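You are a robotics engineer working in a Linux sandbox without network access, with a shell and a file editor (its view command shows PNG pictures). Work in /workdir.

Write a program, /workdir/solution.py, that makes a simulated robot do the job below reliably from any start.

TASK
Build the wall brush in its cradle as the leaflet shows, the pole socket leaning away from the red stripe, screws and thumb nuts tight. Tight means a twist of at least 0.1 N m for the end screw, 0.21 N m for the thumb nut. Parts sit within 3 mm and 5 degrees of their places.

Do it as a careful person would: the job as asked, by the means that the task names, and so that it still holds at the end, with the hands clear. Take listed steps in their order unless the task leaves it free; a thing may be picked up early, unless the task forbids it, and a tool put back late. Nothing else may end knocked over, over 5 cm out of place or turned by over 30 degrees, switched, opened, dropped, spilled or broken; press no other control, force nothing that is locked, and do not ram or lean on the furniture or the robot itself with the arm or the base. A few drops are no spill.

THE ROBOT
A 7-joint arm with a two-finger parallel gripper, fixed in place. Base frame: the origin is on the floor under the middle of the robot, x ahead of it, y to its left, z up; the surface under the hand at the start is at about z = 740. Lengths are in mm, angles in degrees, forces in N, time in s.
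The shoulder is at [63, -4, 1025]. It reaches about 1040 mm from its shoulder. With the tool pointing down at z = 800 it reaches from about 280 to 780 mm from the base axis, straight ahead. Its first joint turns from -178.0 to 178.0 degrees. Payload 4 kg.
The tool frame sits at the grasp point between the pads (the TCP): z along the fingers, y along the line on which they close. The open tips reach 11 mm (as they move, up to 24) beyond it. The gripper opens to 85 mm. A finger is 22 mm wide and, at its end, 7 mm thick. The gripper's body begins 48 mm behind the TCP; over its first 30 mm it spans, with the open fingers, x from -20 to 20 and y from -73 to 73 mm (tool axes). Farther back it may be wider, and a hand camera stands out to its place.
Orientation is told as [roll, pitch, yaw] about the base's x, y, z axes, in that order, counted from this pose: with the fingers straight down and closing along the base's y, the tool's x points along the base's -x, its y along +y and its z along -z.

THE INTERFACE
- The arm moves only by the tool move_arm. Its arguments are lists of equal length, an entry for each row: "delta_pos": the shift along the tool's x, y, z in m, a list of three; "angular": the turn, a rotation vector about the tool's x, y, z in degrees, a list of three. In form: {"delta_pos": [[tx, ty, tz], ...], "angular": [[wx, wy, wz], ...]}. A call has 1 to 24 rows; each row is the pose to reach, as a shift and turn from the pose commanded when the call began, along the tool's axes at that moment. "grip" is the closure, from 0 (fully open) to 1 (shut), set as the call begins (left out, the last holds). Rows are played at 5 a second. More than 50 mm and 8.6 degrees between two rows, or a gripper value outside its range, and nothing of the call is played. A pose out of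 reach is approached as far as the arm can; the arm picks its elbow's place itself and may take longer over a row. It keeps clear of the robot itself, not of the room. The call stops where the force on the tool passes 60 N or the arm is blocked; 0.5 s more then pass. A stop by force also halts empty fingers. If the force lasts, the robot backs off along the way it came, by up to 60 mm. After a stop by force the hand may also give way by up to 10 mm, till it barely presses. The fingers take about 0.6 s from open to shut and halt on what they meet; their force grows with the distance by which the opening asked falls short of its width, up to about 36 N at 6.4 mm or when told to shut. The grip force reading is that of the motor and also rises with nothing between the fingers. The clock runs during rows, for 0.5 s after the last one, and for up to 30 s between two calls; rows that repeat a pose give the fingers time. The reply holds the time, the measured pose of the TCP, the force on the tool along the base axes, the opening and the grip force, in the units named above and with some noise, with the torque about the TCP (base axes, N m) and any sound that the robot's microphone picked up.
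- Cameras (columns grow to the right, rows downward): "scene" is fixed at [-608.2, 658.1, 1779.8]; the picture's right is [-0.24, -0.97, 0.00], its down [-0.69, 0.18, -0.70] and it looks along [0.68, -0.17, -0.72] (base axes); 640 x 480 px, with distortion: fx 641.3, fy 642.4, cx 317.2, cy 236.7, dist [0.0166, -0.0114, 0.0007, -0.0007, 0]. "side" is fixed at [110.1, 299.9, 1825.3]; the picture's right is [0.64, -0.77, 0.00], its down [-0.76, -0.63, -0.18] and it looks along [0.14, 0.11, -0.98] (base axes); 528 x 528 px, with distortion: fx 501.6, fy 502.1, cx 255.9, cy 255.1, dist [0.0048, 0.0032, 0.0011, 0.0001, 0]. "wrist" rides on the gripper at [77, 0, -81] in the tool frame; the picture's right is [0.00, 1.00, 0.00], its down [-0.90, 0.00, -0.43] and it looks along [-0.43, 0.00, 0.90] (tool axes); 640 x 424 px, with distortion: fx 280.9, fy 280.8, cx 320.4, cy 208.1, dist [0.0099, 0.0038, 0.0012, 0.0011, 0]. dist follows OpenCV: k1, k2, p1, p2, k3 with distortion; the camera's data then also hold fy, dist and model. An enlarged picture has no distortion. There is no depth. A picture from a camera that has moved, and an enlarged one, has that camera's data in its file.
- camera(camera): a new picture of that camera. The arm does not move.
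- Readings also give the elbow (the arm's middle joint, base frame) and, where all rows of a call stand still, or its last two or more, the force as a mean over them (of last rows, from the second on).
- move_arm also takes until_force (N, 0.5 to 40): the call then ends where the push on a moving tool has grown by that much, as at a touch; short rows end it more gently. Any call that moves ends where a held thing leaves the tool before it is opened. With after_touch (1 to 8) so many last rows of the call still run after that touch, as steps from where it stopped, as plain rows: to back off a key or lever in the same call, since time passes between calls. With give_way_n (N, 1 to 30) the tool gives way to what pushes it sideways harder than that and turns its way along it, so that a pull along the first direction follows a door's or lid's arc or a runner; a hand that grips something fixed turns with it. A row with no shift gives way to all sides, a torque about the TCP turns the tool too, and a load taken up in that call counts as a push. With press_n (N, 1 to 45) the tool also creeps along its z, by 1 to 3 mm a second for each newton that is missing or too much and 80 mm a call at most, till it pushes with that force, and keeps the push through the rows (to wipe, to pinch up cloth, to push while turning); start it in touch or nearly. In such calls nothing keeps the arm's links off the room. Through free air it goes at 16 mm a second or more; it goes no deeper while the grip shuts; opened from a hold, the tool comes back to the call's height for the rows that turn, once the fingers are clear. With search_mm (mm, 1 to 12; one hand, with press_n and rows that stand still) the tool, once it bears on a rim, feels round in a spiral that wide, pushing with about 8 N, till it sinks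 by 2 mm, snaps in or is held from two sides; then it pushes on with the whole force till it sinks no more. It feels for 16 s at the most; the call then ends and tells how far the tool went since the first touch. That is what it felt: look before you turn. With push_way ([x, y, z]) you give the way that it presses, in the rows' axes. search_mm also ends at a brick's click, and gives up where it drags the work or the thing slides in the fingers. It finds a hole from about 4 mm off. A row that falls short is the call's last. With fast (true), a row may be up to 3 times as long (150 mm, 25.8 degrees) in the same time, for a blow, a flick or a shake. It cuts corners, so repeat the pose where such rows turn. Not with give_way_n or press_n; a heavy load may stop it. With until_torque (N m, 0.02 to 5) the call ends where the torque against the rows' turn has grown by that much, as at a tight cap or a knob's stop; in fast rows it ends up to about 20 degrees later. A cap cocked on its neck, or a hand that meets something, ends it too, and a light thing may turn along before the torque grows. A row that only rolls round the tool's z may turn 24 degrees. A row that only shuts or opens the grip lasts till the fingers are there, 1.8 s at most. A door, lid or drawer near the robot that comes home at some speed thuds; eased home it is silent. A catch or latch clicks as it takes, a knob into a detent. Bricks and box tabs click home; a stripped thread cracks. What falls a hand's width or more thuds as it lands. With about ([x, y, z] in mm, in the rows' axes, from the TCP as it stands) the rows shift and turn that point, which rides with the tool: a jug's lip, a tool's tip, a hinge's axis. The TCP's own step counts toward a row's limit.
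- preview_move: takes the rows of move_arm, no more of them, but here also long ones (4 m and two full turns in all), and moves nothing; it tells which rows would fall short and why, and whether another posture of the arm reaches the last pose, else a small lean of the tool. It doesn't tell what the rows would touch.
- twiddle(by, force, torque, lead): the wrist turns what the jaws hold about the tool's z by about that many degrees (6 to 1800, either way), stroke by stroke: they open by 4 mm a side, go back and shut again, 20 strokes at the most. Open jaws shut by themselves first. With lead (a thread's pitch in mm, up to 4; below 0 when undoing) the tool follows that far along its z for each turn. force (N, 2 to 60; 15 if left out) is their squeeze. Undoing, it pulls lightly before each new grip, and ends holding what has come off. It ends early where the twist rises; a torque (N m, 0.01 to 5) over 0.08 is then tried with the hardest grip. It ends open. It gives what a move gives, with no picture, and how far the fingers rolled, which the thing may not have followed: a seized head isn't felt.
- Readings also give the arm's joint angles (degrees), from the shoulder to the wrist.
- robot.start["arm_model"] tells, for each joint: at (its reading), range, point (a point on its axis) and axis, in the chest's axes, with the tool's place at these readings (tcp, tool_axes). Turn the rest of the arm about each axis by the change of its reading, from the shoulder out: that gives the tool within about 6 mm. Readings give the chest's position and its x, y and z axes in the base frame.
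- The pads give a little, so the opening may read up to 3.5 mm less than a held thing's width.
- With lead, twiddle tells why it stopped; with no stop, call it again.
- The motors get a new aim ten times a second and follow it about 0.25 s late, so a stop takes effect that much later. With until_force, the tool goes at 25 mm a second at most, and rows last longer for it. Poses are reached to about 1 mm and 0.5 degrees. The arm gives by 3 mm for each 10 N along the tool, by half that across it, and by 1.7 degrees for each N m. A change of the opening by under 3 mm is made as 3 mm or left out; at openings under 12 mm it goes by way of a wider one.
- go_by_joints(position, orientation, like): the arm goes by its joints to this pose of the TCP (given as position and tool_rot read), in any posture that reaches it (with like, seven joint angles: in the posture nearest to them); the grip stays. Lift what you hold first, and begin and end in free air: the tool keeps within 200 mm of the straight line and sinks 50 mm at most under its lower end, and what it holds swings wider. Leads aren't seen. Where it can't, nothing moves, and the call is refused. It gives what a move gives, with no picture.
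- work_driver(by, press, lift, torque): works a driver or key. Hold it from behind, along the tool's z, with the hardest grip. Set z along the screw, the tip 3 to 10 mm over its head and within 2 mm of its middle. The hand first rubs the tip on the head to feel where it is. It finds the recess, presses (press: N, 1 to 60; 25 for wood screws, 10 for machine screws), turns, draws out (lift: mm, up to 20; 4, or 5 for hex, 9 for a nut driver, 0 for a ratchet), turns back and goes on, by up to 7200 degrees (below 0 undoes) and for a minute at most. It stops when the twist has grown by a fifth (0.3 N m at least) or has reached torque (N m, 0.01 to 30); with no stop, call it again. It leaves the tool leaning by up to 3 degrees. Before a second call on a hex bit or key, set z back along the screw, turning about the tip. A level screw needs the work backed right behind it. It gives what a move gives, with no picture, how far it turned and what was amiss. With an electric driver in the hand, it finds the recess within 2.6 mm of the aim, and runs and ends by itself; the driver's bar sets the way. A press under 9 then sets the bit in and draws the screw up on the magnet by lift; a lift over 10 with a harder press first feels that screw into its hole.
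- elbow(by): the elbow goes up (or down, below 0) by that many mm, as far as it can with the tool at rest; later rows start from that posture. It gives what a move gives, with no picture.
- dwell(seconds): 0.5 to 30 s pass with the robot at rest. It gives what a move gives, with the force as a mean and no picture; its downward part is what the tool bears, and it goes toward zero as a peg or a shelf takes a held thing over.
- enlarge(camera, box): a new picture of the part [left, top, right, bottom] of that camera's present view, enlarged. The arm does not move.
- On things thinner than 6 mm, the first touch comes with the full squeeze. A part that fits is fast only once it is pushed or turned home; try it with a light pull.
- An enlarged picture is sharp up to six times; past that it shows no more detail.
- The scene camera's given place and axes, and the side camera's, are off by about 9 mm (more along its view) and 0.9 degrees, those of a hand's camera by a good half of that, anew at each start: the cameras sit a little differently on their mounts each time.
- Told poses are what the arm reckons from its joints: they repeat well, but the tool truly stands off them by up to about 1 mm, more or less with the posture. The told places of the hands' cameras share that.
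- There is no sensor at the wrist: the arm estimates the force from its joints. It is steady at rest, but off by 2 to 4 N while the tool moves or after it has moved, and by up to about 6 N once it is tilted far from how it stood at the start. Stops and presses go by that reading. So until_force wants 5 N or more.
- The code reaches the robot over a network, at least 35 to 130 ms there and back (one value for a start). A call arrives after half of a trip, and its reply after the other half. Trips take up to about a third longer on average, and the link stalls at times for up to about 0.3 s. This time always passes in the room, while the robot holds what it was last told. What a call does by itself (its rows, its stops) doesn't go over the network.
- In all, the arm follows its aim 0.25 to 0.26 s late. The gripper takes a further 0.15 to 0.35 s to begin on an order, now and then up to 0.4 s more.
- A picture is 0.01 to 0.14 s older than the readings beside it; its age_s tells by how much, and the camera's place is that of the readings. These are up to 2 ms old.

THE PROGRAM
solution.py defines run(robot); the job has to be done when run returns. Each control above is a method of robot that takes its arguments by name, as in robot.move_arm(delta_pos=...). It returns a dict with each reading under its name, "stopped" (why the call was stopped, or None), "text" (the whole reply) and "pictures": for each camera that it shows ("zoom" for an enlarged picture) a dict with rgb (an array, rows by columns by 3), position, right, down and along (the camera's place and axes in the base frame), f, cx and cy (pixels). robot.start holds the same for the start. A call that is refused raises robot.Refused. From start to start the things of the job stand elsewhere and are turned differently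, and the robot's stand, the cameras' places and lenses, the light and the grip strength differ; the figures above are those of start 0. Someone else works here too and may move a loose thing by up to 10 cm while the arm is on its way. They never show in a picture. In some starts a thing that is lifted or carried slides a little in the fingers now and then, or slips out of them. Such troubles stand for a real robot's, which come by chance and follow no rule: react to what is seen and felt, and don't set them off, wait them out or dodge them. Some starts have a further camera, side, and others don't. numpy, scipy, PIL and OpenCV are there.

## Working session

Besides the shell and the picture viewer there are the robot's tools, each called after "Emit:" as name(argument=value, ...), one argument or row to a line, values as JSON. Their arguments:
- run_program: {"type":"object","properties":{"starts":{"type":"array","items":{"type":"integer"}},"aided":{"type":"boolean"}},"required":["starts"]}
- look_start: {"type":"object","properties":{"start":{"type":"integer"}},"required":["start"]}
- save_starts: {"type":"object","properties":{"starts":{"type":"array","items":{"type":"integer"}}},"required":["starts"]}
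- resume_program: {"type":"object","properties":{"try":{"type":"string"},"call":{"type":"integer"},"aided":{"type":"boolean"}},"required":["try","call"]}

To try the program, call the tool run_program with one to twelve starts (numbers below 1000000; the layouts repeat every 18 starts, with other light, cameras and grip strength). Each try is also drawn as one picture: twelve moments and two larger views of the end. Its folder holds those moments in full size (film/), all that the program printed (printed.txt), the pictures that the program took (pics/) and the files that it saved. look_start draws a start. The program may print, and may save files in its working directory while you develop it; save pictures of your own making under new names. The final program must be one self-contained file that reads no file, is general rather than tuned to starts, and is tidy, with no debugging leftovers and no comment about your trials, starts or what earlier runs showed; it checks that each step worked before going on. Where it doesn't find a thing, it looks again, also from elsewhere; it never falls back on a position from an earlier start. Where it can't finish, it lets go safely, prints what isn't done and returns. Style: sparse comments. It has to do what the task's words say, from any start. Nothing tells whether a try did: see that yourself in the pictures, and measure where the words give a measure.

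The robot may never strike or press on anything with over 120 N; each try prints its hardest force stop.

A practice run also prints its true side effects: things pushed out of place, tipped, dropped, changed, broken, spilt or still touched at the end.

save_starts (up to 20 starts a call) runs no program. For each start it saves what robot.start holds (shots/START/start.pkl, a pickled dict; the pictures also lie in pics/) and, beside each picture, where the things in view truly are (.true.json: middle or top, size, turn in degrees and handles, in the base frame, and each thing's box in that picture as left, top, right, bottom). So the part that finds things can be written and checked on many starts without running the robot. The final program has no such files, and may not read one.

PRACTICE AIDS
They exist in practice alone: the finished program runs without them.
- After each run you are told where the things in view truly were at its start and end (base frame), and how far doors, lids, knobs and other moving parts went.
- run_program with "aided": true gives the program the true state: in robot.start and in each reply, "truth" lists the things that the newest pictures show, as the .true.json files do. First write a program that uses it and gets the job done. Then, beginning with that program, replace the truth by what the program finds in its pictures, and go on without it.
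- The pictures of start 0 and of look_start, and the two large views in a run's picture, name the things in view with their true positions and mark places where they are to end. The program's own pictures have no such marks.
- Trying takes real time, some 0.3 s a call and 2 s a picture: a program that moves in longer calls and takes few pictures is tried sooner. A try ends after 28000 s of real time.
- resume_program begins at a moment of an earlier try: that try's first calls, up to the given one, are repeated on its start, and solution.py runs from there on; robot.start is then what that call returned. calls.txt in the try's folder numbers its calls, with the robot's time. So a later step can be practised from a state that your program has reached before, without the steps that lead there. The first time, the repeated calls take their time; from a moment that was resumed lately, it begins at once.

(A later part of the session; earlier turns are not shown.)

```bash
cd /workdir; wc -l dev/*.py; cat dev/p1_geo.py dev/p2_arm.py
```

```text
    38 dev/base0.py
    10 dev/build.py
    59 dev/cal0.py
    63 dev/devrun.py
    19 dev/e1.py
    22 dev/e2.py
    15 dev/e3.py
    18 dev/e4.py
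    30 dev/e5.py
    47 dev/e6.py
    30 dev/ev1.py
    24 dev/ev2.py
    18 dev/ex1.py
    43 dev/ex2.py
    21 dev/ex3.py
    71 dev/ex4.py
    43 dev/lay.py
    20 dev/load.py
    14 dev/mont.py
    21 dev/off.py
   189 dev/p1_geo.py
   218 dev/p2_arm.py
   104 dev/p3_eye.py
    91 dev/p4_parts.py
   220 dev/p5_fit.py
   103 dev/p6_chart.py
   170 dev/p7_bench.py
   275 dev/p8_hand.py
   238 dev/p9_job.py
     7 dev/tr.py
    14 dev/tri.py
  2255 total
"""Builds the wall brush in its cradle, guided by the wrist camera. Lengths in mm, angles in degrees."""
import collections
import functools
import itertools

import cv2
import numpy as np
from scipy import ndimage
from scipy.spatial.transform import Rotation

UP = np.array([0.0, 0.0, 1.0])
TOOL_DOWN = np.diag([-1.0, 1.0, -1.0, 1.0])


class Trouble(Exception):
    """A step did not work out."""


# ---------------------------------------------------------------- geometry

def shift(x=0.0, y=0.0, z=0.0):
    T = np.eye(4)
    T[:3, 3] = x, y, z
    return T


def turn(x=0.0, y=0.0, z=0.0):
    """The turn given by a rotation vector."""
    T = np.eye(4)
    T[:3, :3] = cv2.Rodrigues(np.radians(np.array([x, y, z], float)))[0]
    return T


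def twist(v):
    return shift(*v[:3]) @ turn(*v[3:6])


def untwist(T):
    return np.r_[T[:3, 3], Rotation.from_matrix(T[:3, :3]).as_rotvec(degrees=True)]


def inv(T):
    out = np.eye(4)
    out[:3, :3] = T[:3, :3].T
    out[:3, 3] = -T[:3, :3].T @ T[:3, 3]
    return out


def apply(T, points):
    return np.asarray(points, float) @ T[:3, :3].T + T[:3, 3]


def norm(v):
    return np.linalg.norm(v, axis=-1)


def unit(v):
    v = np.asarray(v, float)
    return v / np.maximum(norm(v), 1e-9)[..., None]


def wrap(angle, period=360.0):
    return (angle + period / 2) % period - period / 2


def bearing(v):
    return np.degrees(np.arctan2(v[..., 1], v[..., 0]))


def heading(T):
    return float(bearing(T[:3, 0]))


def slope(T):
    return float(np.degrees(np.arccos(np.clip(T[2, 2], -1, 1))))


def gap(A, B):
    """Distance and angle between two poses."""
    v = untwist(inv(A) @ B)
    return norm(v[:3]), norm(v[3:])


def tool_pose(position, yaw, lean=(0.0, 0.0)):
    """Fingers down at this yaw, then swung so that they point along the level vector lean by its length."""
    return shift(*position) @ turn(lean[1], -lean[0], 0) @ turn(z=yaw) @ TOOL_DOWN


def yaw_and_lean(T):
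    z = T[:3, 2]
    lean = unit(z[:2]) * np.degrees(np.arccos(np.clip(-z[2], -1, 1)))
    return heading(turn(-lean[1], lean[0], 0) @ T @ TOOL_DOWN), lean


def polar(radius, angle):
    return radius * np.array([np.cos(np.radians(angle)), np.sin(np.radians(angle))])


def box(x, y, z):
    """A box as (pose, half sizes); each argument is a (low, high) pair or a half size."""
    ends = np.array([(-a, a) if np.isscalar(a) else sorted(a) for a in (x, y, z)], float)
    return shift(*ends.mean(1)), (ends[:, 1] - ends[:, 0]) / 2


def bar(a, b, half_x, half_y):
    """A box from a to b, both given as (y, z)."""
    (y, z), (dy, dz) = np.add(a, b) / 2, np.subtract(b, a)
    return (shift(0, y, z) @ turn(x=-np.degrees(np.arctan2(dy, dz))),
            np.array([half_x, half_y, np.hypot(dy, dz) / 2]))


def placed(T, boxes):
    return [(T @ pose, half) for pose, half in boxes]


def skin(boxes, spacing):
    """Points that cover the faces of the boxes."""
    out = []
    for pose, half in boxes:
        axes = [np.linspace(-h, h, int(np.ceil(2 * h / spacing)) + 1) for h in half]
        grid = np.stack(np.meshgrid(*axes), -1).reshape(-1, 3)
        out.append(apply(pose, grid[(np.abs(grid) >= half - 1e-6).any(1)]))
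    return np.concatenate(out)


def distance(points, boxes):
    """Signed distance from each point to the nearest box."""
    best = np.full(points.shape[:-1], 1e3, np.float32)
    points = points.astype(np.float32)
    for pose, half in boxes:
        back = inv(pose).astype(np.float32)
        d = np.abs(points @ back[:3, :3].T + back[:3, 3]) - half.astype(np.float32)
        outside = np.maximum(d, 0)
        deepest = np.maximum(np.maximum(d[..., 0], d[..., 1]), d[..., 2])
        best = np.minimum(best, np.sqrt(np.einsum('...i,...i', outside, outside)) + np.minimum(deepest, 0))
    return best


def inset(outline, points):
    """How far the points lie inside a convex outline."""
    sides = unit(np.roll(outline, -1, 0) - outline)
    inward = sides[:, ::-1] * [-1, 1]
    return (points[..., :2] @ inward.T - (outline * inward).sum(1)).min(-1)


def hidden(eye, points, boxes, margin=0.0):
    """Which points lie behind a box as seen from the eye."""
    out = np.zeros(len(points), bool)
    for pose, half in boxes:
        back = inv(pose)
        start = apply(back, eye)
        ray = apply(back, points) - start
        ray[np.abs(ray) < 1e-9] = 1e-9
        a, b = (-half - margin - start) / ray, (half + margin - start) / ray
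        enter, leave = np.minimum(a, b).max(1), np.maximum(a, b).min(1)
        out |= (enter < leave) & (enter > 0) & (enter < 1)
    return out


# ---------------------------------------------------------------- the hand

def fingertip(opening):
    """How far the tips reach beyond the TCP."""
    return float(np.sqrt(57.5 ** 2 - (opening / 2 - 5.7) ** 2) - 33.3)


def finger_boxes(opening):
    tip, out = fingertip(opening), []
    knuckle = np.array([62, -63 - 24 * opening / 85])
    for side in (1, -1):
        y, mirror = side * opening / 2, np.array([side, 1])
        out += [box(11, (y, y + side * 7.5), (tip - 16, tip)),
                box(11, (y, y + side * 13), (tip - 38, tip - 16)),
                box(14, (y, y + side * 27), (tip - 56, tip - 38)),
                bar((y + side * 24, tip - 46), knuckle * mirror, 14, 9),
                bar((y + side * 8, tip - 44), (side * 13, -77), 20, 7)]
    return out


PALM = [box(20, 45, (-100, -52)), box(36, 40, (-142, -72))]
HAND_BODY = PALM + [box(44, 44, (-355, -142)), box((35, 90), 48, (-172, -132)), box((-60, -35), 24, (-150, -95)),
                    box((62, 108), 17, (-116, -72)), box((35, 75), 10, (-135, -95))]
BODY_POINTS = skin(HAND_BODY, 23)


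@functools.lru_cache(None)
def finger_points(opening):
    fingers = finger_boxes(opening)
    return np.r_[skin(fingers[::5], 5.6), skin(fingers, 14)]


# ---------------------------------------------------------------- the arm

class Arm:
    """Reads the robot, tells what it can reach and plays paths."""

    def __init__(self, robot):
        self.robot = robot
        self.read(robot.start)
        model = robot.start['arm_model']
        points = np.array(model['point']) + robot.start['chest position']
        self.shoulder = np.r_[points[0, :2], points[1, 2]]
        self.upper, self.fore = norm(points[3] - points[1]), norm(points[5] - points[3])
        self.hand = norm(np.array(model['tcp']) - model['point'][5])
        self.asked, self.load = self.opening, None

    def read(self, reply):
        self.reply = reply
        if reply.get('position') is not None:
            self.pose = shift(*reply['position'])
            self.pose[:3, :3] = Rotation.from_euler('xyz', reply['tool_rot'], degrees=True).as_matrix()
            self.pose = self.pose @ TOOL_DOWN
            self.opening = reply['gripper_width']
            self.force = np.array(reply['contact_force'])
            self.joints = np.array(reply['joint angles'])
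            self.elbow = np.array(reply['elbow'])
        return reply

    def call(self, control, **arguments):
        try:
            reply = self.read(getattr(self.robot, control)(**arguments))
        except self.robot.Refused as refusal:
            raise Trouble(f'{control} was refused: {refusal}')
        if self.load is not None and self.opening < self.load - 3.5:
            self.load = None
            raise Trouble('it slipped from the fingers')
        return reply

    def posture(self, poses):
        """Joint angles and elbow places for these poses, with the elbow at its highest."""
        poses = np.asarray(poses).reshape(-1, 4, 4)
        z, y = poses[:, :3, 2], poses[:, :3, 1]
        d = poses[:, :3, 3] - self.hand * z - self.shoulder
        a, b, length = self.upper, self.fore, norm(d)
        bend = np.arccos(np.clip((length ** 2 - a * a - b * b) / (2 * a * b), -1, 1))
        pitch = np.arccos(d[:, 2] / length) - np.arctan2(b * np.sin(bend), a + b * np.cos(bend))
        out = unit(d * [1, 1, 0])
        across = np.cross(UP, out)
        elbow = self.shoulder + a * (out * np.sin(pitch)[:, None] + UP * np.cos(pitch)[:, None])
        fore = out * np.sin(pitch + bend)[:, None] + UP * np.cos(pitch + bend)[:, None]
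        hinge = unit(np.cross(fore, z))

        def between(u, v, axis):
            return np.arctan2((np.cross(u, v) * axis).sum(1), (u * v).sum(1))

        angles = [np.radians(bearing(d)), pitch, 0 * pitch, bend, between(across, hinge, -fore),
                  between(fore, z, hinge), between(hinge, -y, -z)]
        return np.degrees(np.stack(angles, 1)), elbow

    def slack(self, poses):
        """Degrees that each pose leaves to the nearest joint limit or singularity."""
        q = self.posture(poses)[0]
        return np.min([q[:, 3] - 12, 2 * (144 - q[:, 3]), 160 - np.abs(q[:, 4]), 113 - q[:, 5],
                       q[:, 5] - 3 - np.minimum(np.abs(q[:, 4]) / 4, 13), 166 - np.abs(q[:, 6])], 0)

    def within_reach(self, pose):
        """The pose, drawn in or pushed out as far as the arm's length asks."""
        d = pose[:3, 3] - self.hand * pose[:3, 2] - self.shoulder
        spans = [self.upper ** 2 + self.fore ** 2 + 2 * self.upper * self.fore * np.cos(np.radians(bend))
                 for bend in (143, 12.5)]
        near, far = np.sqrt(np.maximum(np.array(spans) - d[2] ** 2, 1))
        radius = norm(d[:2])
        return shift(*(unit(d[:2]) * (np.clip(radius, near, far) - radius))) @ pose

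    def raise_elbow(self):
        drop = self.posture(self.pose)[1][0, 2] - self.elbow[2]
        if drop > 6:
            self.call('elbow', by=float(drop + 5))

    def play(self, poses, rest=1, **options):
        """One row for each pose; returns why the arm stopped, or None."""
        poses = list(poses) + [poses[-1]] * rest
        while poses:
            count = min(len(poses), 24)
            rows = np.array([untwist(inv(self.pose) @ pose) for pose in poses[:count]])
            far = np.flatnonzero(norm(rows[:, 3:]) > 100)
            count = far[0] if len(far) else count
            reply = self.call('move_arm', delta_pos=(rows[:count, :3] / 1000).tolist(),
                              angular=rows[:count, 3:].tolist(), **options)
            if reply['stopped']:
                return reply['stopped']
            if poses[count:] and np.greater(gap(self.pose, poses[count - 1]), (12, 2)).any():
                return 'a row fell short'
            poses = poses[count:]
        return None

    def line(self, goal, step=25.0, **options):
        v = untwist(inv(self.pose) @ goal)
        count = int(np.ceil(max(norm(v[:3]) / step, norm(v[3:]) / 6, 1)))
        return self.play([self.pose @ twist(v * (i + 1) / count) for i in range(count)], **options)

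    def settle(self, goal, within=0.5, point=(0, 0, 0)):
        """Brings this point of the tool to its place; very short moves are not followed, so each starts from above."""
        if max(gap(self.pose, goal)) > 7:
            self.line(shift(z=4) @ goal, step=15)
        aim = goal
        for count in range(10):
            if self.play([shift(z=4) @ aim, aim]):
                raise Trouble('the hand met something')
            off, askew = apply(goal, point) - apply(self.pose, point), untwist(inv(self.pose) @ goal)[3:]
            if norm(off[:2]) < within * max(count / 4, 1) and norm(askew) < 0.7:
                return
            aim = shift(*0.7 * off) @ self.pose @ shift(*point) @ turn(*0.6 * askew) @ shift(*np.negative(point))

    def grip(self, opening):
        self.asked, self.load = opening, None
        self.play([self.pose], rest=4, grip=float(np.clip(1 - opening / 85, 0, 1)))

    def unwind(self):
        """Rolls the hand about its own axis till the last joint is well inside its range."""
        start, roll = self.pose, self.joints[6] - np.clip(self.joints[6], -60, 60)
        self.play([start @ turn(z=angle) for angle in np.linspace(0, roll, int(abs(roll) / 8) + 2)[1:]])
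        self.raise_elbow()

    def sweep(self, start, goal, laps=0):
        """Poses from start to goal, a row apart, turning the long way round if laps is not 0."""
        (yaw0, lean0), (yaw1, lean1) = yaw_and_lean(start), yaw_and_lean(goal)
        spin, way = wrap(yaw1 - yaw0) + 360 * laps, goal[:3, 3] - start[:3, 3]
        count = int(np.ceil(max(norm(way) / 28, np.hypot(spin, norm(lean1 - lean0)) / 6, 1)))
        return [self.within_reach(tool_pose(start[:3, 3] + t * way, yaw0 + t * spin, lean0 + t * (lean1 - lean0)))
                for t in np.arange(1, count) / count] + [goal]

    def link(self, start, goal):
        """A sweep that the joints can follow, or None."""
        for laps in (0, 1, -1):
            path = self.sweep(start, goal, laps)
            q = self.posture([start] + path)[0]
            if self.slack(path).min() > min(-1, self.slack(start)[0] - 1) and np.abs(np.diff(q, axis=0)).max() < 40:
                return path
        return None

    def clearance(self, poses, points, boxes):
        """For each pose, the least distance of the points (tool frame) and the forearm from the boxes."""
        poses = np.asarray(poses).reshape(-1, 4, 4)
        wrist, elbow = poses[:, :3, 3] - self.hand * poses[:, :3, 2], self.posture(poses)[1]
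        forearm = wrist[:, None] + np.linspace(0, 1, 7)[:, None] * (elbow - wrist)[:, None]
        cloud = points @ poses[:, :3, :3].transpose(0, 2, 1) + poses[:, None, :3, 3]
        low, high = cloud.min((0, 1)), cloud.max((0, 1))
        near = [(pose, half) for pose, half in boxes
                if (np.abs(pose[:3, 3] - (low + high) / 2) - np.abs(pose[:3, :3]) @ half < (high - low) / 2 + 45).all()]
        return np.minimum(np.minimum(distance(cloud, near).min(1), distance(forearm, boxes).min(1) - 55), 45)

    def route(self, goal, points, boxes):
        """A free path to the goal: up, over and down, as low as it can be."""
        start = self.pose
        ends = self.clearance([start, goal], points, boxes)

        def free(path, margin):
            steps = np.array([start] + path)
            run = np.cumsum(norm(np.diff(steps[:, :3, 3], axis=0))
                            + 100 * norm(np.diff(steps[:, :3, :2], axis=0).reshape(-1, 6)))
            need = np.minimum(np.minimum(ends[0] - 2 + 0.2 * run, ends[1] - 2 + 0.2 * (run[-1] - run)), margin)
            return (self.clearance(path, points, boxes) >= need).all()

        def raised(pose, height):
            return self.within_reach(shift(z=max(height - pose[2, 3], 0)) @ pose)

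        def candidates():
            yield 22, [goal]
            base = max(start[2, 3], goal[2, 3])
            for margin, extra in itertools.product((22, 10), (0, 30, 60, 100, 150, 210, 280)):
                yield margin, [raised(start, base + extra), raised(goal, base + extra), goal]
            random = np.random.default_rng(0)
            for margin in np.linspace(22, 4, 300):
                height = base + random.uniform(0, 280)
                middle = (start[:3, 3] + goal[:3, 3]) / 2 + random.normal(0, 110, 3)
                via = tool_pose([*middle[:2], height], random.uniform(0, 360), random.normal(0, 14, 2))
                yield margin, [raised(start, random.uniform(start[2, 3], height)), self.within_reach(via),
                               raised(goal, random.uniform(goal[2, 3], height)), goal]

        for margin, stops in candidates():
            path = []
            for stop in stops:
                last = path[-1] if path else start
                leg = [] if path and max(gap(last, stop)) < 0.01 else self.link(last, stop)
                if leg is None:
                    break
                path += leg
            else:
                if free(path, margin):
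                    return path
        raise Trouble('no free way was found')

    def travel(self, goal, points, boxes):
        for _ in range(4):
            path = self.route(goal, points, boxes)
            while path:
                stopped = self.play(path[:14], rest=0 if path[14:] else 1)
                if stopped and 'force' in stopped:
                    raise Trouble('the hand met something on its way')
                self.raise_elbow()
                if stopped or gap(self.pose, path[:14][-1])[0] > 12:
                    break
                path = path[14:]
            if max(gap(self.pose, goal)) < 3:
                return
            self.mend_posture()
        raise Trouble('the arm did not get to its goal')

    def mend_posture(self):
        """Brings the joints back to the elbow-up posture that all plans assume."""
        wanted = self.posture(self.pose)[0][0]
        wanted[6] = np.clip(wanted[6], -172, 172)
        if np.abs(wanted - self.joints).max() > 45:
            angles = Rotation.from_matrix((self.pose @ TOOL_DOWN)[:3, :3]).as_euler('xyz', degrees=True)
            self.call('go_by_joints', position=self.pose[:3, 3].tolist(), orientation=angles.tolist(),
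                      like=wanted.tolist())
```

```bash
cd /workdir; cat dev/p3_eye.py dev/p4_parts.py
```

```text
# ---------------------------------------------------------------- pictures

def camera_pose(picture):
    T = shift(*picture['position'])
    u, _, v = np.linalg.svd(np.array([picture['right'], picture['down'], picture['along']]).T)
    T[:3, :3] = u @ v
    return T


class Eye:
    """The wrist camera: its told mount, the error of that mount, and how it renders the table's colour."""

    def __init__(self, arm):
        self.arm = arm
        self.whole = arm.robot.start['pictures']['wrist']
        self.told_mount = inv(arm.pose) @ camera_pose(self.whole)
        self.error = np.eye(4)
        self.balance = np.ones(3, np.float32)

    @property
    def mount(self):
        return self.told_mount @ self.error

    def pixels(self, points, tool):
        """Where points fall in the whole picture, and how deep they lie."""
        p = apply(inv(tool @ self.mount), points)
        depth = np.maximum(p[:, 2:], 1)
        return p[:, :2] / depth * self.whole['f'] + [self.whole['cx'], self.whole['cy']], depth[:, 0]

    def balance_on(self, views):
        """Scales the colours so that the table, the commonest brown, reads (130, 100, 70)."""
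        rgb = np.concatenate([view.rgb[view.unveiled()][::7] for view in views])
        r, g, b = rgb.T
        brown = (r > 1.08 * g) & (r < 1.7 * g) & (r > 1.42 * b) & (g < 2 * b) & (g > 30)
        if brown.sum() < 500:
            raise Trouble('the table was not seen')
        self.balance = (np.array([130, 100, 70]) / np.median(rgb[brown], 0)).astype(np.float32)

    def look(self, points=None):
        """A picture, enlarged on these points."""
        size = np.array(self.whole['rgb'].shape[1::-1], float)
        middle, half = size / 2, size / 2
        if points is not None:
            seen = np.clip(self.pixels(points, self.arm.pose)[0], 0, size)
            low, high = seen.min(0), seen.max(0)
            half = size / 2 * np.clip(((high - low) / size).max(), 1 / 6, 1)
            middle = np.clip((low + high) / 2, half, size - half)
        edges = [int(round(v)) for v in np.r_[middle - half, middle + half]]
        reply = self.arm.call('enlarge', camera='wrist', box=edges)
        return View(self, reply['pictures']['zoom'], self.arm.opening)


class View:
    def __init__(self, eye, picture, opening):
        self.eye, self.opening = eye, opening
        self.rgb = picture['rgb'].astype(np.float32)
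        self.f, self.centre = picture['f'], np.array([picture['cx'], picture['cy']])
        self.tool = camera_pose(picture) @ inv(eye.told_mount)

    @property
    def camera(self):
        return self.tool @ self.eye.mount

    def colours(self):
        return self.rgb * self.eye.balance

    def open(self):
        return self.unveiled().astype(np.float32)

    def project(self, points):
        p = apply(inv(self.camera), points)
        return p[..., :2] / np.maximum(p[..., 2:], 1) * self.f + self.centre

    def cast(self, pixels, height):
        """The points at this height that the pixels show."""
        camera = self.camera
        rays = np.c_[(np.asarray(pixels, float) - self.centre) / self.f, np.ones(len(pixels))] @ camera[:3, :3].T
        return camera[:3, 3] + rays * ((height - camera[2, 3]) / np.minimum(rays[:, 2], -0.02))[:, None]

    def inside(self, pixels, border=0.0):
        return ((pixels >= border) & (pixels <= np.array(self.rgb.shape[1::-1]) - 1 - border)).all(-1)

    def hand(self):
        return placed(self.tool, finger_boxes(self.opening) + PALM)

    def unveiled(self, boxes=(), grow=2):
        """The pixels that neither the hand nor these boxes cover."""
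        mask = np.ones(self.rgb.shape[:2], np.uint8)
        signs = np.array(list(itertools.product((-1, 1), repeat=3)))
        for pose, half in self.hand() + list(boxes):
            corners = apply(pose, signs * (half + grow))
            if (apply(inv(self.camera), corners)[:, 2] > 1).any():
                cv2.fillConvexPoly(mask, cv2.convexHull(np.clip(self.project(corners), -2e4, 2e4).astype(np.int32)), 0)
        return mask > 0


def sample(image, pixels):
    maps = pixels.reshape(-1, pixels.shape[-2], 2).astype(np.float32)
    out = cv2.remap(image, maps[..., 0], maps[..., 1], cv2.INTER_LINEAR, borderMode=cv2.BORDER_REPLICATE)
    return out.reshape(pixels.shape[:-1] + image.shape[2:])


# ---------------------------------------------------------------- the parts

def tinted(rgb, tint):
    """Which colours are of this tint; the table counts as (130, 100, 70)."""
    r, g, b = np.moveaxis(rgb + 1.0, -1, 0)
    grey = (b > 0.69 * r) & (b < 1.15 * r)
    brown = (b > 0.38 * r) & (b < 0.66 * r) & (r < 1.7 * g)
    return {'red': lambda: (r > 2.1 * g) & (r > 45),
            'blue': lambda: (b > 1.25 * r) & (b > 35),
            'yellow': lambda: (b < 0.53 * g) & (g > 55) & (r < 1.8 * g),
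            'white': lambda: grey & (g > 118),
            'dark': lambda: grey & (g < 115),
            'wood': lambda: brown & (g > 122),
            'table': lambda: brown & (g < 135),
            'steel': lambda: np.clip(((g + b) / (r + 7) - 1.25) / 0.35, 0, 1)}[tint]()


def rectangle(length, width, x=0.0, y=0.0):
    return np.array([[1, 1], [-1, 1], [-1, -1], [1, -1]]) * [length / 2, width / 2] + [x, y]


def circle(diameter, x=0.0, y=0.0):
    return polar(diameter / 2, np.arange(0, 360, 15)).T + [x, y]


def lathe(*profile):
    """The corners of a round body, given by pairs of z and diameter."""
    return np.array([[*point, z] for z, diameter in profile for point in circle(diameter)])


class Shape:
    """A kind of part: the tint, height and outlines of its top face, and the boxes that it fills."""

    def __init__(self, name, tint, top, outline, holes=(), boxes=None, period=180, veils=(), solids=()):
        self.name = name
        self.tint, self.top, self.outline, self.holes, self.period = tint, top, outline, list(holes), period
        low, high = outline.min(0), outline.max(0)
        self.boxes = boxes or [box((low[0], high[0]), (low[1], high[1]), (0, top))]
        self.veils, self.solids = list(veils), solids
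        self.radius = norm(outline).max()
        points, normals = [], []
        for polygon, sign in [(outline, 1)] + [(hole, -1) for hole in holes]:
            for a, b in zip(polygon, np.roll(polygon, -1, 0)):
                length, along = norm(b - a), unit(b - a)
                steps = [length / 2] if length < 8 else np.linspace(2.5, length - 2.5, int(min(length / 1.8, 45)))
                points += [[*(a + along * s), top] for s in steps]
                normals += [[sign * along[1], -sign * along[0], 0]] * len(steps)
        self.rim, self.outward = np.array(points), np.array(normals)


SCREW_HOLES, STUDS, WINDOWS = (-136, 136), (-54, 54), (-96, -48, 0, 48, 96)
LEDGE = 40.0
TUBE = shift(z=6) @ turn(x=-25)
TUBE_BOX = placed(TUBE, [box(15, 15, (0, 92))])
STUD_BOXES = [box((x - 4, x + 4), 4, (15, 35)) for x in STUDS]
POST_BOXES = [box((x * 125, x * 159), 34, (0, 49)) for x in (-1, 1)]
BLOCK_BOXES = [box(23, 18, (38, 48)), box(20, 15, (26, 38)), box(18, 13, (0, 26))]
HANDLE_BOX = [box(16, 14, (84, 190))]
SCREW_AXIS = shift(-13, 0, 2.3) @ turn(y=82)  # the lying screw's tip, with z toward its head

CRADLE = Shape('cradle', 'red', 8.4, rectangle(170, 18, y=-34), period=360, veils=POST_BOXES,
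               boxes=[box(165, 45, (0, 8))] + POST_BOXES)
FRAME = Shape('frame', 'blue', 12, rectangle(300, 50),
              [rectangle(41, 31, x) for x in WINDOWS] + [circle(6, x) for x in SCREW_HOLES])
BACK = Shape('back', 'blue', 15, rectangle(300, 50), [circle(6.8, x) for x in SCREW_HOLES], veils=STUD_BOXES,
             boxes=[box(150, 25, (0, 15))] + STUD_BOXES)
WHITE = Shape('white block', 'white', 48, rectangle(45.7, 35.7), boxes=BLOCK_BOXES)
BLACK = Shape('black block', 'dark', 48, rectangle(44.6, 34.7), boxes=BLOCK_BOXES)
YELLOW = Shape('yellow block', 'yellow', 48, rectangle(45.7, 35.7), boxes=BLOCK_BOXES)
SOCKET = Shape('socket', 'white', 7, rectangle(140, 44), [circle(9.6, x) for x in STUDS], period=360,
               veils=TUBE_BOX + [box(19, 21, (6, 24))], boxes=[box(70, 22, (0, 7))] + TUBE_BOX)
NUT = Shape('thumb nut', 'dark', 17, circle(27.6), [circle(9)], period=0)
SCREW = Shape('screw', 'steel', 4.5,
              np.array([[8, 2.3], [-13, 2.3], [-13, -2.3], [8, -2.3], [8, -4.6], [12.5, -4.6], [12.5, 4.6], [8, 4.6]]),
              period=360, boxes=placed(SCREW_AXIS, [box(3, 3, (0, 21)), box(5.5, 5.5, (21, 26))]),
              solids=[apply(SCREW_AXIS, lathe((0, 3.6), (2, 5.9), (21, 5.9))),
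                      apply(SCREW_AXIS, lathe((21, 10.8), (24.3, 10.8), (26, 8.6)))])
HEAD = Shape('screw head', 'steel', 0, circle(11), period=0, boxes=[box(5.5, 5.5, (-9, 0))],
             solids=[lathe((-5, 10.8), (-1.7, 10.8), (0, 8.6))])
DRIVER = Shape('screwdriver', 'red', 180, circle(28), period=0, boxes=HANDLE_BOX + [box(3, 3, (0, 84))],
               solids=[lathe((0, 1), (8.5, 6), (60, 6))])
TOOL_BLOCK = Shape('tool block', 'wood', 70, rectangle(105, 70), veils=placed(shift(z=6), HANDLE_BOX))
SCREW_BLOCK = Shape('screw block', 'wood', 18, rectangle(80, 36))
REST = Shape('frame rest', 'dark', 12,
             np.array([[85, 9], [-85, 9], [-85, 30], [-95, 30], [-95, -30], [-85, -30], [-85, -9],
                       [85, -9], [85, -30], [95, -30], [95, 30], [85, 30]], float),
             boxes=[box(85, 9, (0, 12)), box((85, 95), 30, (0, 12)), box((-95, -85), 30, (0, 12))])
LEAFLET = Shape('leaflet', 'white', 8, rectangle(420, 14, y=9), period=360,
                boxes=placed(turn(x=-30), [box(218, (-2, 10), (0, 310))]) + [box(218, (0, 195), (0, 6))])
```

```bash
cd /workdir; cat dev/p5_fit.py dev/p6_chart.py
```

```text
# ---------------------------------------------------------------- finding and fitting

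class Plan:
    """A top-down grid over a patch of the table, onto which pictures are laid."""

    def __init__(self, middle, half, cell):
        self.middle, self.cell = middle, cell
        self.xs, self.ys = [np.arange(-h, h + cell / 2, cell) for h in half]

    def points(self, height):
        x, y = np.meshgrid(self.xs, self.ys)
        return apply(self.middle, np.stack([x, y, np.full_like(x, height)], -1))

    def paint(self, views, height, feature):
        """The mean of a feature over the views, steep looks counting most; 0 where nothing was seen."""
        points = self.points(height)
        total, weight = np.zeros((2,) + points.shape[:2], np.float32)
        for view in views:
            pixels, rays = view.project(points), view.camera[:3, 3] - points
            w = view.inside(pixels) * sample(view.open, pixels)
            w = w * np.clip(rays[..., 2] / norm(rays), 0, 1) ** 6
            total += w * sample(feature(view).astype(np.float32), pixels)
            weight += w
        return total / (weight + 0.01)

    def stencil(self, polygons, holes, yaw, radius):
        size = int((radius + 12) / self.cell)
        image = np.zeros((2 * size + 1,) * 2, np.uint8)
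        for value, group in ((255, polygons), (0, holes)):
            for polygon in group:
                corners = polygon @ turn(z=yaw)[:2, :2].T / self.cell + size
                cv2.fillPoly(image, [np.round(corners * 16).astype(np.int32)], value, cv2.LINE_4, 4)
        return image > 0

    def peaks(self, scores, yaws, apart, count):
        """The best places as (score, pose), at least this far apart."""
        best, which = np.max(scores, 0), np.argmax(scores, 0)
        out = []
        for _ in range(count):
            row, col = np.unravel_index(best.argmax(), best.shape)
            pose = self.middle @ shift(self.xs[col], self.ys[row]) @ turn(z=yaws[which[row, col]])
            out.append((float(best[row, col]), pose))
            best[np.hypot(*np.meshgrid(self.xs - self.xs[col], self.ys - self.ys[row])) < apart] = -9
        return out

    def match(self, shape, views, count=1, allowed=True, yaws=None, raised=0.0):
        """Places where the shape's top face, and not its surroundings, shows its tint."""
        image = self.paint(views, shape.top + raised, lambda view: tinted(view.colours, shape.tint))
        if yaws is None:
            yaws = np.arange(0, shape.period or 1, min(np.degrees(1.5 * self.cell / shape.radius), 12))
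        scores = []
        for yaw in yaws:
            face = self.stencil([shape.outline], shape.holes, yaw, shape.radius)
            ring = ~face & (ndimage.distance_transform_edt(~face) * self.cell < 7)
            kernel = (face / face.sum() - (2 if shape is SCREW else 1) * ring / ring.sum()).astype(np.float32)
            scores.append(cv2.filter2D(image, -1, kernel, borderType=cv2.BORDER_REPLICATE) * allowed)
        return [(score, shift(z=raised) @ pose) for score, pose in self.peaks(scores, yaws, 24, count)]


def profiles(view, points, outward, along, reach):
    """Colours on short lines across the edges: line middles, directions, steps and the colours."""
    pixels = view.project(points)
    tangent = unit(view.project(points + 0.3 * along) - pixels)
    normal = tangent[:, ::-1] * [1, -1]
    normal *= np.sign(((view.project(points + 0.3 * outward) - pixels) * normal).sum(1))[:, None]
    span = int(np.ceil(reach)) + 5
    steps = np.arange(-span, span + 1.0)
    line = pixels[:, None] + steps[:, None] * normal[:, None]
    colours = np.mean([sample(view.colours, line + k * tangent[:, None]) for k in (-2, -1, 0, 1, 2)], 0)
    return pixels, normal, steps, colours


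def ridges(colours):
    """How fast the colour changes, where that peaks, and the peak's offset from the step."""
    change = norm(ndimage.gaussian_filter1d(colours, 0.9, axis=1, order=1, mode='nearest'))
    before, after = np.roll(change, 1, 1), np.roll(change, -1, 1)
    peak = (change >= before) & (change > after)
    peak[:, :4] = peak[:, -4:] = False
    return change, peak, np.clip(0.5 * (after - before) / np.maximum(2 * change - before - after, 1e-6), -0.5, 0.5)


def scale_at(view, point):
    """Pixels to the millimetre."""
    return view.f / max(apply(inv(view.camera), point)[2], 30)


def trace(view, shape, pose, reach, veils):
    """Finds the rim of the top face near where the pose puts it: (points, pixels, normals, share found)."""
    points, outward = apply(pose, shape.rim), shape.outward @ pose[:3, :3].T
    eye = view.camera[:3, 3]
    seen = view.inside(view.project(points), 6) & ~hidden(eye, points, view.hand() + placed(pose, shape.veils), 1.2)
    seen &= ~hidden(eye, points, veils, 0.5)
    if seen.sum() < 4:
        return shape.rim[:0], np.zeros((0, 2)), np.zeros((0, 2)), 0
    points, outward = points[seen], outward[seen]
    pixels, normal, steps, colours = profiles(view, points, outward, np.cross(pose[:3, 2], outward),
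                                              max(reach * scale_at(view, points.mean(0)), 2))
    change, peak, offset = ridges(colours)
    within, beyond = np.roll(colours, 3, 1), np.roll(colours, -3, 1)
    contrast = norm(within - beyond) / (norm(within) + 15)
    good = peak & tinted(within, shape.tint) & (contrast > 0.1)
    good &= ~tinted(beyond, shape.tint) | (norm(beyond) < 0.88 * norm(within))
    good &= change > 0.3 * (change * good).max(1, keepdims=True)
    found, first = good.any(1), good.argmax(1)
    pixels = pixels + (steps[first] + offset[np.arange(len(first)), first])[:, None] * normal
    return shape.rim[seen][found], pixels[found], normal[found], len(points)


def misses(view, pose, traced):
    points, pixels, normal, _ = traced
    return ((view.project(apply(pose, points)) - pixels) * normal).sum(1)


def solve(residuals, x, spread, cut, trust):
    """Robust least squares; x is drawn toward 0 by its spread, and residuals beyond cut do not count."""
    for _ in range(4):
        r = residuals(x)
        J = np.array([(residuals(x + 0.01 * e) - r) / 0.01 for e in np.eye(len(x))]).T
        w = trust * np.clip(1 - (r / cut) ** 2, 0, 1) ** 2
        x = x - np.linalg.solve(J.T @ (J * w[:, None]) + np.diag(spread ** -2.0), J.T @ (w * r) + x / spread ** 2)
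    return x


STANDING = (30, 30, 0.05, 0.02, 0.02, 20)
LEANING = (30, 30, 8, 15, 5, 20)


def fit(shape, pose, views, spread=STANDING, reaches=(5, 2.5, 1, 0.6), veils=(), held=False):
    """Refines a pose (in the tool's frame if held); returns it with the share of the rim that bears it out."""
    x, spread = np.zeros(6), np.array(spread, float)
    bases = [view.tool @ pose if held else pose for view in views]
    scales = np.array([scale_at(view, apply(base, [0, 0, shape.top])) for view, base in zip(views, bases)])
    share = 0.0
    for reach in reaches:
        traces = [trace(view, shape, base @ twist(x), reach, veils) for view, base in zip(views, bases)]
        counts = np.array([len(traced[0]) for traced in traces])
        if counts.sum() < 8:
            return pose, 0.0

        def residuals(v):
            return np.concatenate([misses(view, base @ twist(v), traced) / scale
                                   for view, base, traced, scale in zip(views, bases, traces, scales)])

        x = solve(residuals, x, spread, np.repeat(np.maximum(1.3 * reach, 2 / scales), counts),
                  np.repeat(8 / (counts + 10) / (0.12 ** 2 + (0.3 / scales) ** 2), counts))
        close = np.abs(residuals(x)) < np.repeat(np.maximum(0.4, 0.9 / scales), counts)
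        share = close.sum() / max(sum(traced[3] for traced in traces), 25)
    return pose @ twist(x), float(share)


def silhouette(view, shape, pose, veils):
    """Points on the part (in its own frame) that make up its outline in the picture, with their normals there."""
    hulls, points, normals = [], [], []
    for solid in shape.solids:
        pixels = view.project(apply(pose, solid)).astype(np.float32)
        order = cv2.convexHull(pixels, returnPoints=False)[:, 0]
        hulls.append(pixels[order])
        corners, sides = solid[np.r_[order, order[0]]], np.roll(hulls[-1], -1, 0) - hulls[-1]
        run = np.r_[0, np.cumsum(norm(sides))]
        steps = np.arange(0.1, run[-1], max(0.03 * shape.radius * scale_at(view, pose[:3, 3]), 1.5))
        points.append(np.stack([np.interp(steps, run, column) for column in corners.T], 1))
        normals.append(unit(sides[np.searchsorted(run, steps) - 1])[:, ::-1] * [1, -1])
    points, normals = np.concatenate(points), np.concatenate(normals)
    places = apply(pose, points)
    pixels = view.project(places)
    seen = view.inside(pixels, 5) & ~hidden(view.camera[:3, 3], places, view.hand() + list(veils), 0.4)
    for hull in hulls:
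        seen &= inset(hull, pixels) < 0.5
    return points[seen], normals[seen]


def edge_field(view, blur):
    """How the colour changes at each pixel, as the xx, xy and yy of its structure tensor."""
    logs = cv2.GaussianBlur(np.log(view.colours + 20), None, blur)
    logs = (logs + 2 * (logs - logs.mean(2, keepdims=True))) * blur
    dy, dx = np.gradient(logs, axis=(0, 1))
    return np.stack([(dx * dx).mean(2), (dx * dy).mean(2), (dy * dy).mean(2)], -1)


def snug(shape, pose, view, spread, veils=()):
    """Moves a pose within its spread till the part's outline lies on edges; returns it with a mark from 0 to 1."""
    random, spread = np.random.default_rng(0), np.array(spread, float)
    scale, best, mark = scale_at(view, pose[:3, 3]), np.zeros(6), 0.0
    size = norm(spread * np.r_[1, 1, 1, [np.radians(shape.radius)] * 3])
    for shrink in (1, 0.3, 0.1, 0.04):
        points, normals = silhouette(view, shape, pose @ twist(best), veils)
        if len(points) < 12:
            return pose, 0.0
        field = edge_field(view, max(0.05 * shrink * size * scale, 0.15 * scale, 1))
        tries = best + shrink * spread * np.r_[np.zeros((1, 6)), random.normal(0, 0.7, (3000, 6))]
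        moved = points @ Rotation.from_rotvec(tries[:, 3:], degrees=True).as_matrix().transpose(0, 2, 1)
        xx, xy, yy = np.moveaxis(sample(field, view.project(apply(pose, moved + tries[:, None, :3]))), -1, 0)
        across = xx * normals[:, 0] ** 2 + 2 * xy * normals.prod(1) + yy * normals[:, 1] ** 2
        edge = np.sqrt(np.abs(across)) - np.sqrt(np.abs(xx + yy - across))
        marks = (edge / (np.abs(edge) + 0.03)).mean(1)
        winner = np.argmax(marks - 0.01 * ((tries / (spread + 1e-6)) ** 2).sum(1))
        best, mark = tries[winner], marks[winner]
    return pose @ twist(best), float(mark)


def calibrate(eye, views, cradle):
    """Finds the camera's mounting error and the cradle's pose from views of the stripe."""
    spread, x = np.array([6, 6, 6, 1, 1, 1, 30, 30, 0.1, 0.02, 0.02, 10]), np.zeros(12)
    for reach in (14, 8, 4, 2, 1):
        eye.error = twist(x)
        traces = [trace(view, CRADLE, cradle @ twist(x[6:]), reach, ()) for view in views]
        counts = [len(traced[0]) for traced in traces]
        scales = [scale_at(view, cradle[:3, 3]) for view in views]
        ends = np.concatenate([np.abs(traced[0][:, 0]) > 84 for traced in traces])

        def residuals(v):
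            eye.error = twist(v)
            return np.concatenate([misses(view, cradle @ twist(v[6:]), traced) / scale
                                   for view, traced, scale in zip(views, traces, scales)])

        x = solve(residuals, x, spread, 1.5 * reach, np.repeat([30 / (n + 20) for n in counts], counts) * (1 + 3 * ends))
    close = np.abs(residuals(x)) < 0.7
    return cradle @ twist(x[6:]), close.mean() if close[ends].sum() > 8 else 0.0


# ---------------------------------------------------------------- the chart of the table

TABLE_TOP, TALLEST = 740.0, 280.0
SURVEYS = [(560, -90), (620, 90), (500, -90)]
STOCK = {TOOL_BLOCK: 1, BACK: 1, FRAME: 1, SOCKET: 1, YELLOW: 1, WHITE: 2, REST: 1, BLACK: 2, SCREW_BLOCK: 1,
         NUT: 2, SCREW: 2}


class Thing:
    def __init__(self, shape, pose, built=False):
        self.shape, self.pose, self.built = shape, pose, built

    @property
    def boxes(self):
        return placed(self.pose, self.shape.boxes)

    @property
    def place(self):
        return self.pose[:3, 3]


def boxes_of(things):
    return [item for thing in things for item in thing.boxes]


def find_cradle(plan, views):
    """The red stripe that has the cradle's plate beside it."""
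    def plated(pose):
        return Plan(pose @ shift(y=8), (110, 25), 4).paint(
            views, 8, lambda view: tinted(view.colours, 'dark') | tinted(view.colours, 'blue')).mean()

    found = plan.match(CRADLE, views, 3)
    found += [(score, pose @ shift(y=-68) @ turn(z=180)) for score, pose in found]
    score, pose = max(found, key=lambda item: item[0] + plated(item[1]))
    if score < 0.25:
        raise Trouble('the cradle was not seen')
    return pose


def find_leaflet(cradle, views):
    plan = Plan(cradle @ shift(y=250), (420, 150), 4)
    allowed = (np.abs(plan.xs) < 200) & (np.abs(plan.ys) < 110)[:, None]
    return plan.match(LEAFLET, views, 1, allowed, np.arange(-35, 35, 1.5))[0][1]


def find_table(cradle, views):
    """The outline of the table top."""
    plan = Plan(cradle, (750, 450), 5)
    brown = plan.paint(views, 0, lambda view: tinted(view.colours, 'table')) > 0.5
    labels = ndimage.label(ndimage.binary_closing(ndimage.binary_opening(brown), iterations=2))[0]
    largest = labels == np.bincount(labels[labels > 0], minlength=1).argmax()
    return cv2.convexHull(plan.points(0)[largest][:, :2].astype(np.float32))[:, 0]


def steepest(views, point, count=3):
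    seen = [view for view in views if view.inside(view.project(point), 8)
            and not hidden(view.camera[:3, 3], point[None], view.hand())[0]]
    return sorted(seen, key=lambda view: unit(point - view.camera[:3, 3])[2])[:count]


def tube_seen(pose, views):
    """How much of the socket's tube shows where this pose puts it."""
    points = apply(pose @ TUBE, [[x, 0, z] for x in (-11, 0, 11) for z in range(35, 85, 5)])
    return np.mean([tinted(sample(view.colours, view.project(points)[None]), 'steel').mean() for view in views])


def refine(shape, pose, views, veils=()):
    """The pose of a loose thing near this one, and a mark from 0 to 1 for how well it is seen there."""
    views = steepest(views, apply(pose, [0, 0, shape.top]))
    if not views:
        return pose, 0.0
    if shape is SCREW:
        cell = max(0.8 / scale_at(views[0], pose[:3, 3]), 0.3)
        plan = Plan(pose, (27, 21), cell)
        allowed = np.hypot(plan.xs, plan.ys[:, None]) < 7
        score, pose = plan.match(SCREW, views, 1, allowed, np.r_[-24:25:4, 156:205:4])[0]
        if cell < 0.4:
            pose, mark = max((snug(SCREW, pose @ turn(z=angle), views[0], (5, 3, 0, 0, 0, 14)) for angle in (0, 180)),
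                             key=lambda found: found[1])
            return pose, min(2 * score, 1.6 * mark)
        return pose, score
    if shape is FRAME:
        return fit(shape, pose, views, LEANING, (9, 7, 5, 2.5, 1, 0.6), veils)
    if shape is SOCKET:
        pose = max(pose, pose @ turn(z=180), key=lambda side: tube_seen(side, views))
    return fit(shape, pose, views, veils=veils)


def spot(shape, plan, views, others, table, count):
    """The likeliest places of this kind of thing, as (mark, pose), best first."""
    points = plan.points(shape.top / 2)
    in_the_way = [thing for thing in others if not (shape is FRAME and thing.shape in (CRADLE, REST))
                  and not (shape is REST and thing.shape is FRAME)]
    allowed = (inset(table, points) > -4) & (distance(points, boxes_of(in_the_way)) > min(shape.radius / 2, 9))
    found = []
    for score, pose in plan.match(shape, views, count + 3, allowed, raised=10.0 * (shape is FRAME)):
        if score > 0.1:
            pose, share = refine(shape, pose, views, boxes_of(others))
            found.append(((score + share) / 2, pose))
    found.sort(key=lambda item: -item[0])
    return [item for i, item in enumerate(found) if all(gap(item[1], better[1])[0] > 12 for better in found[:i])]
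```

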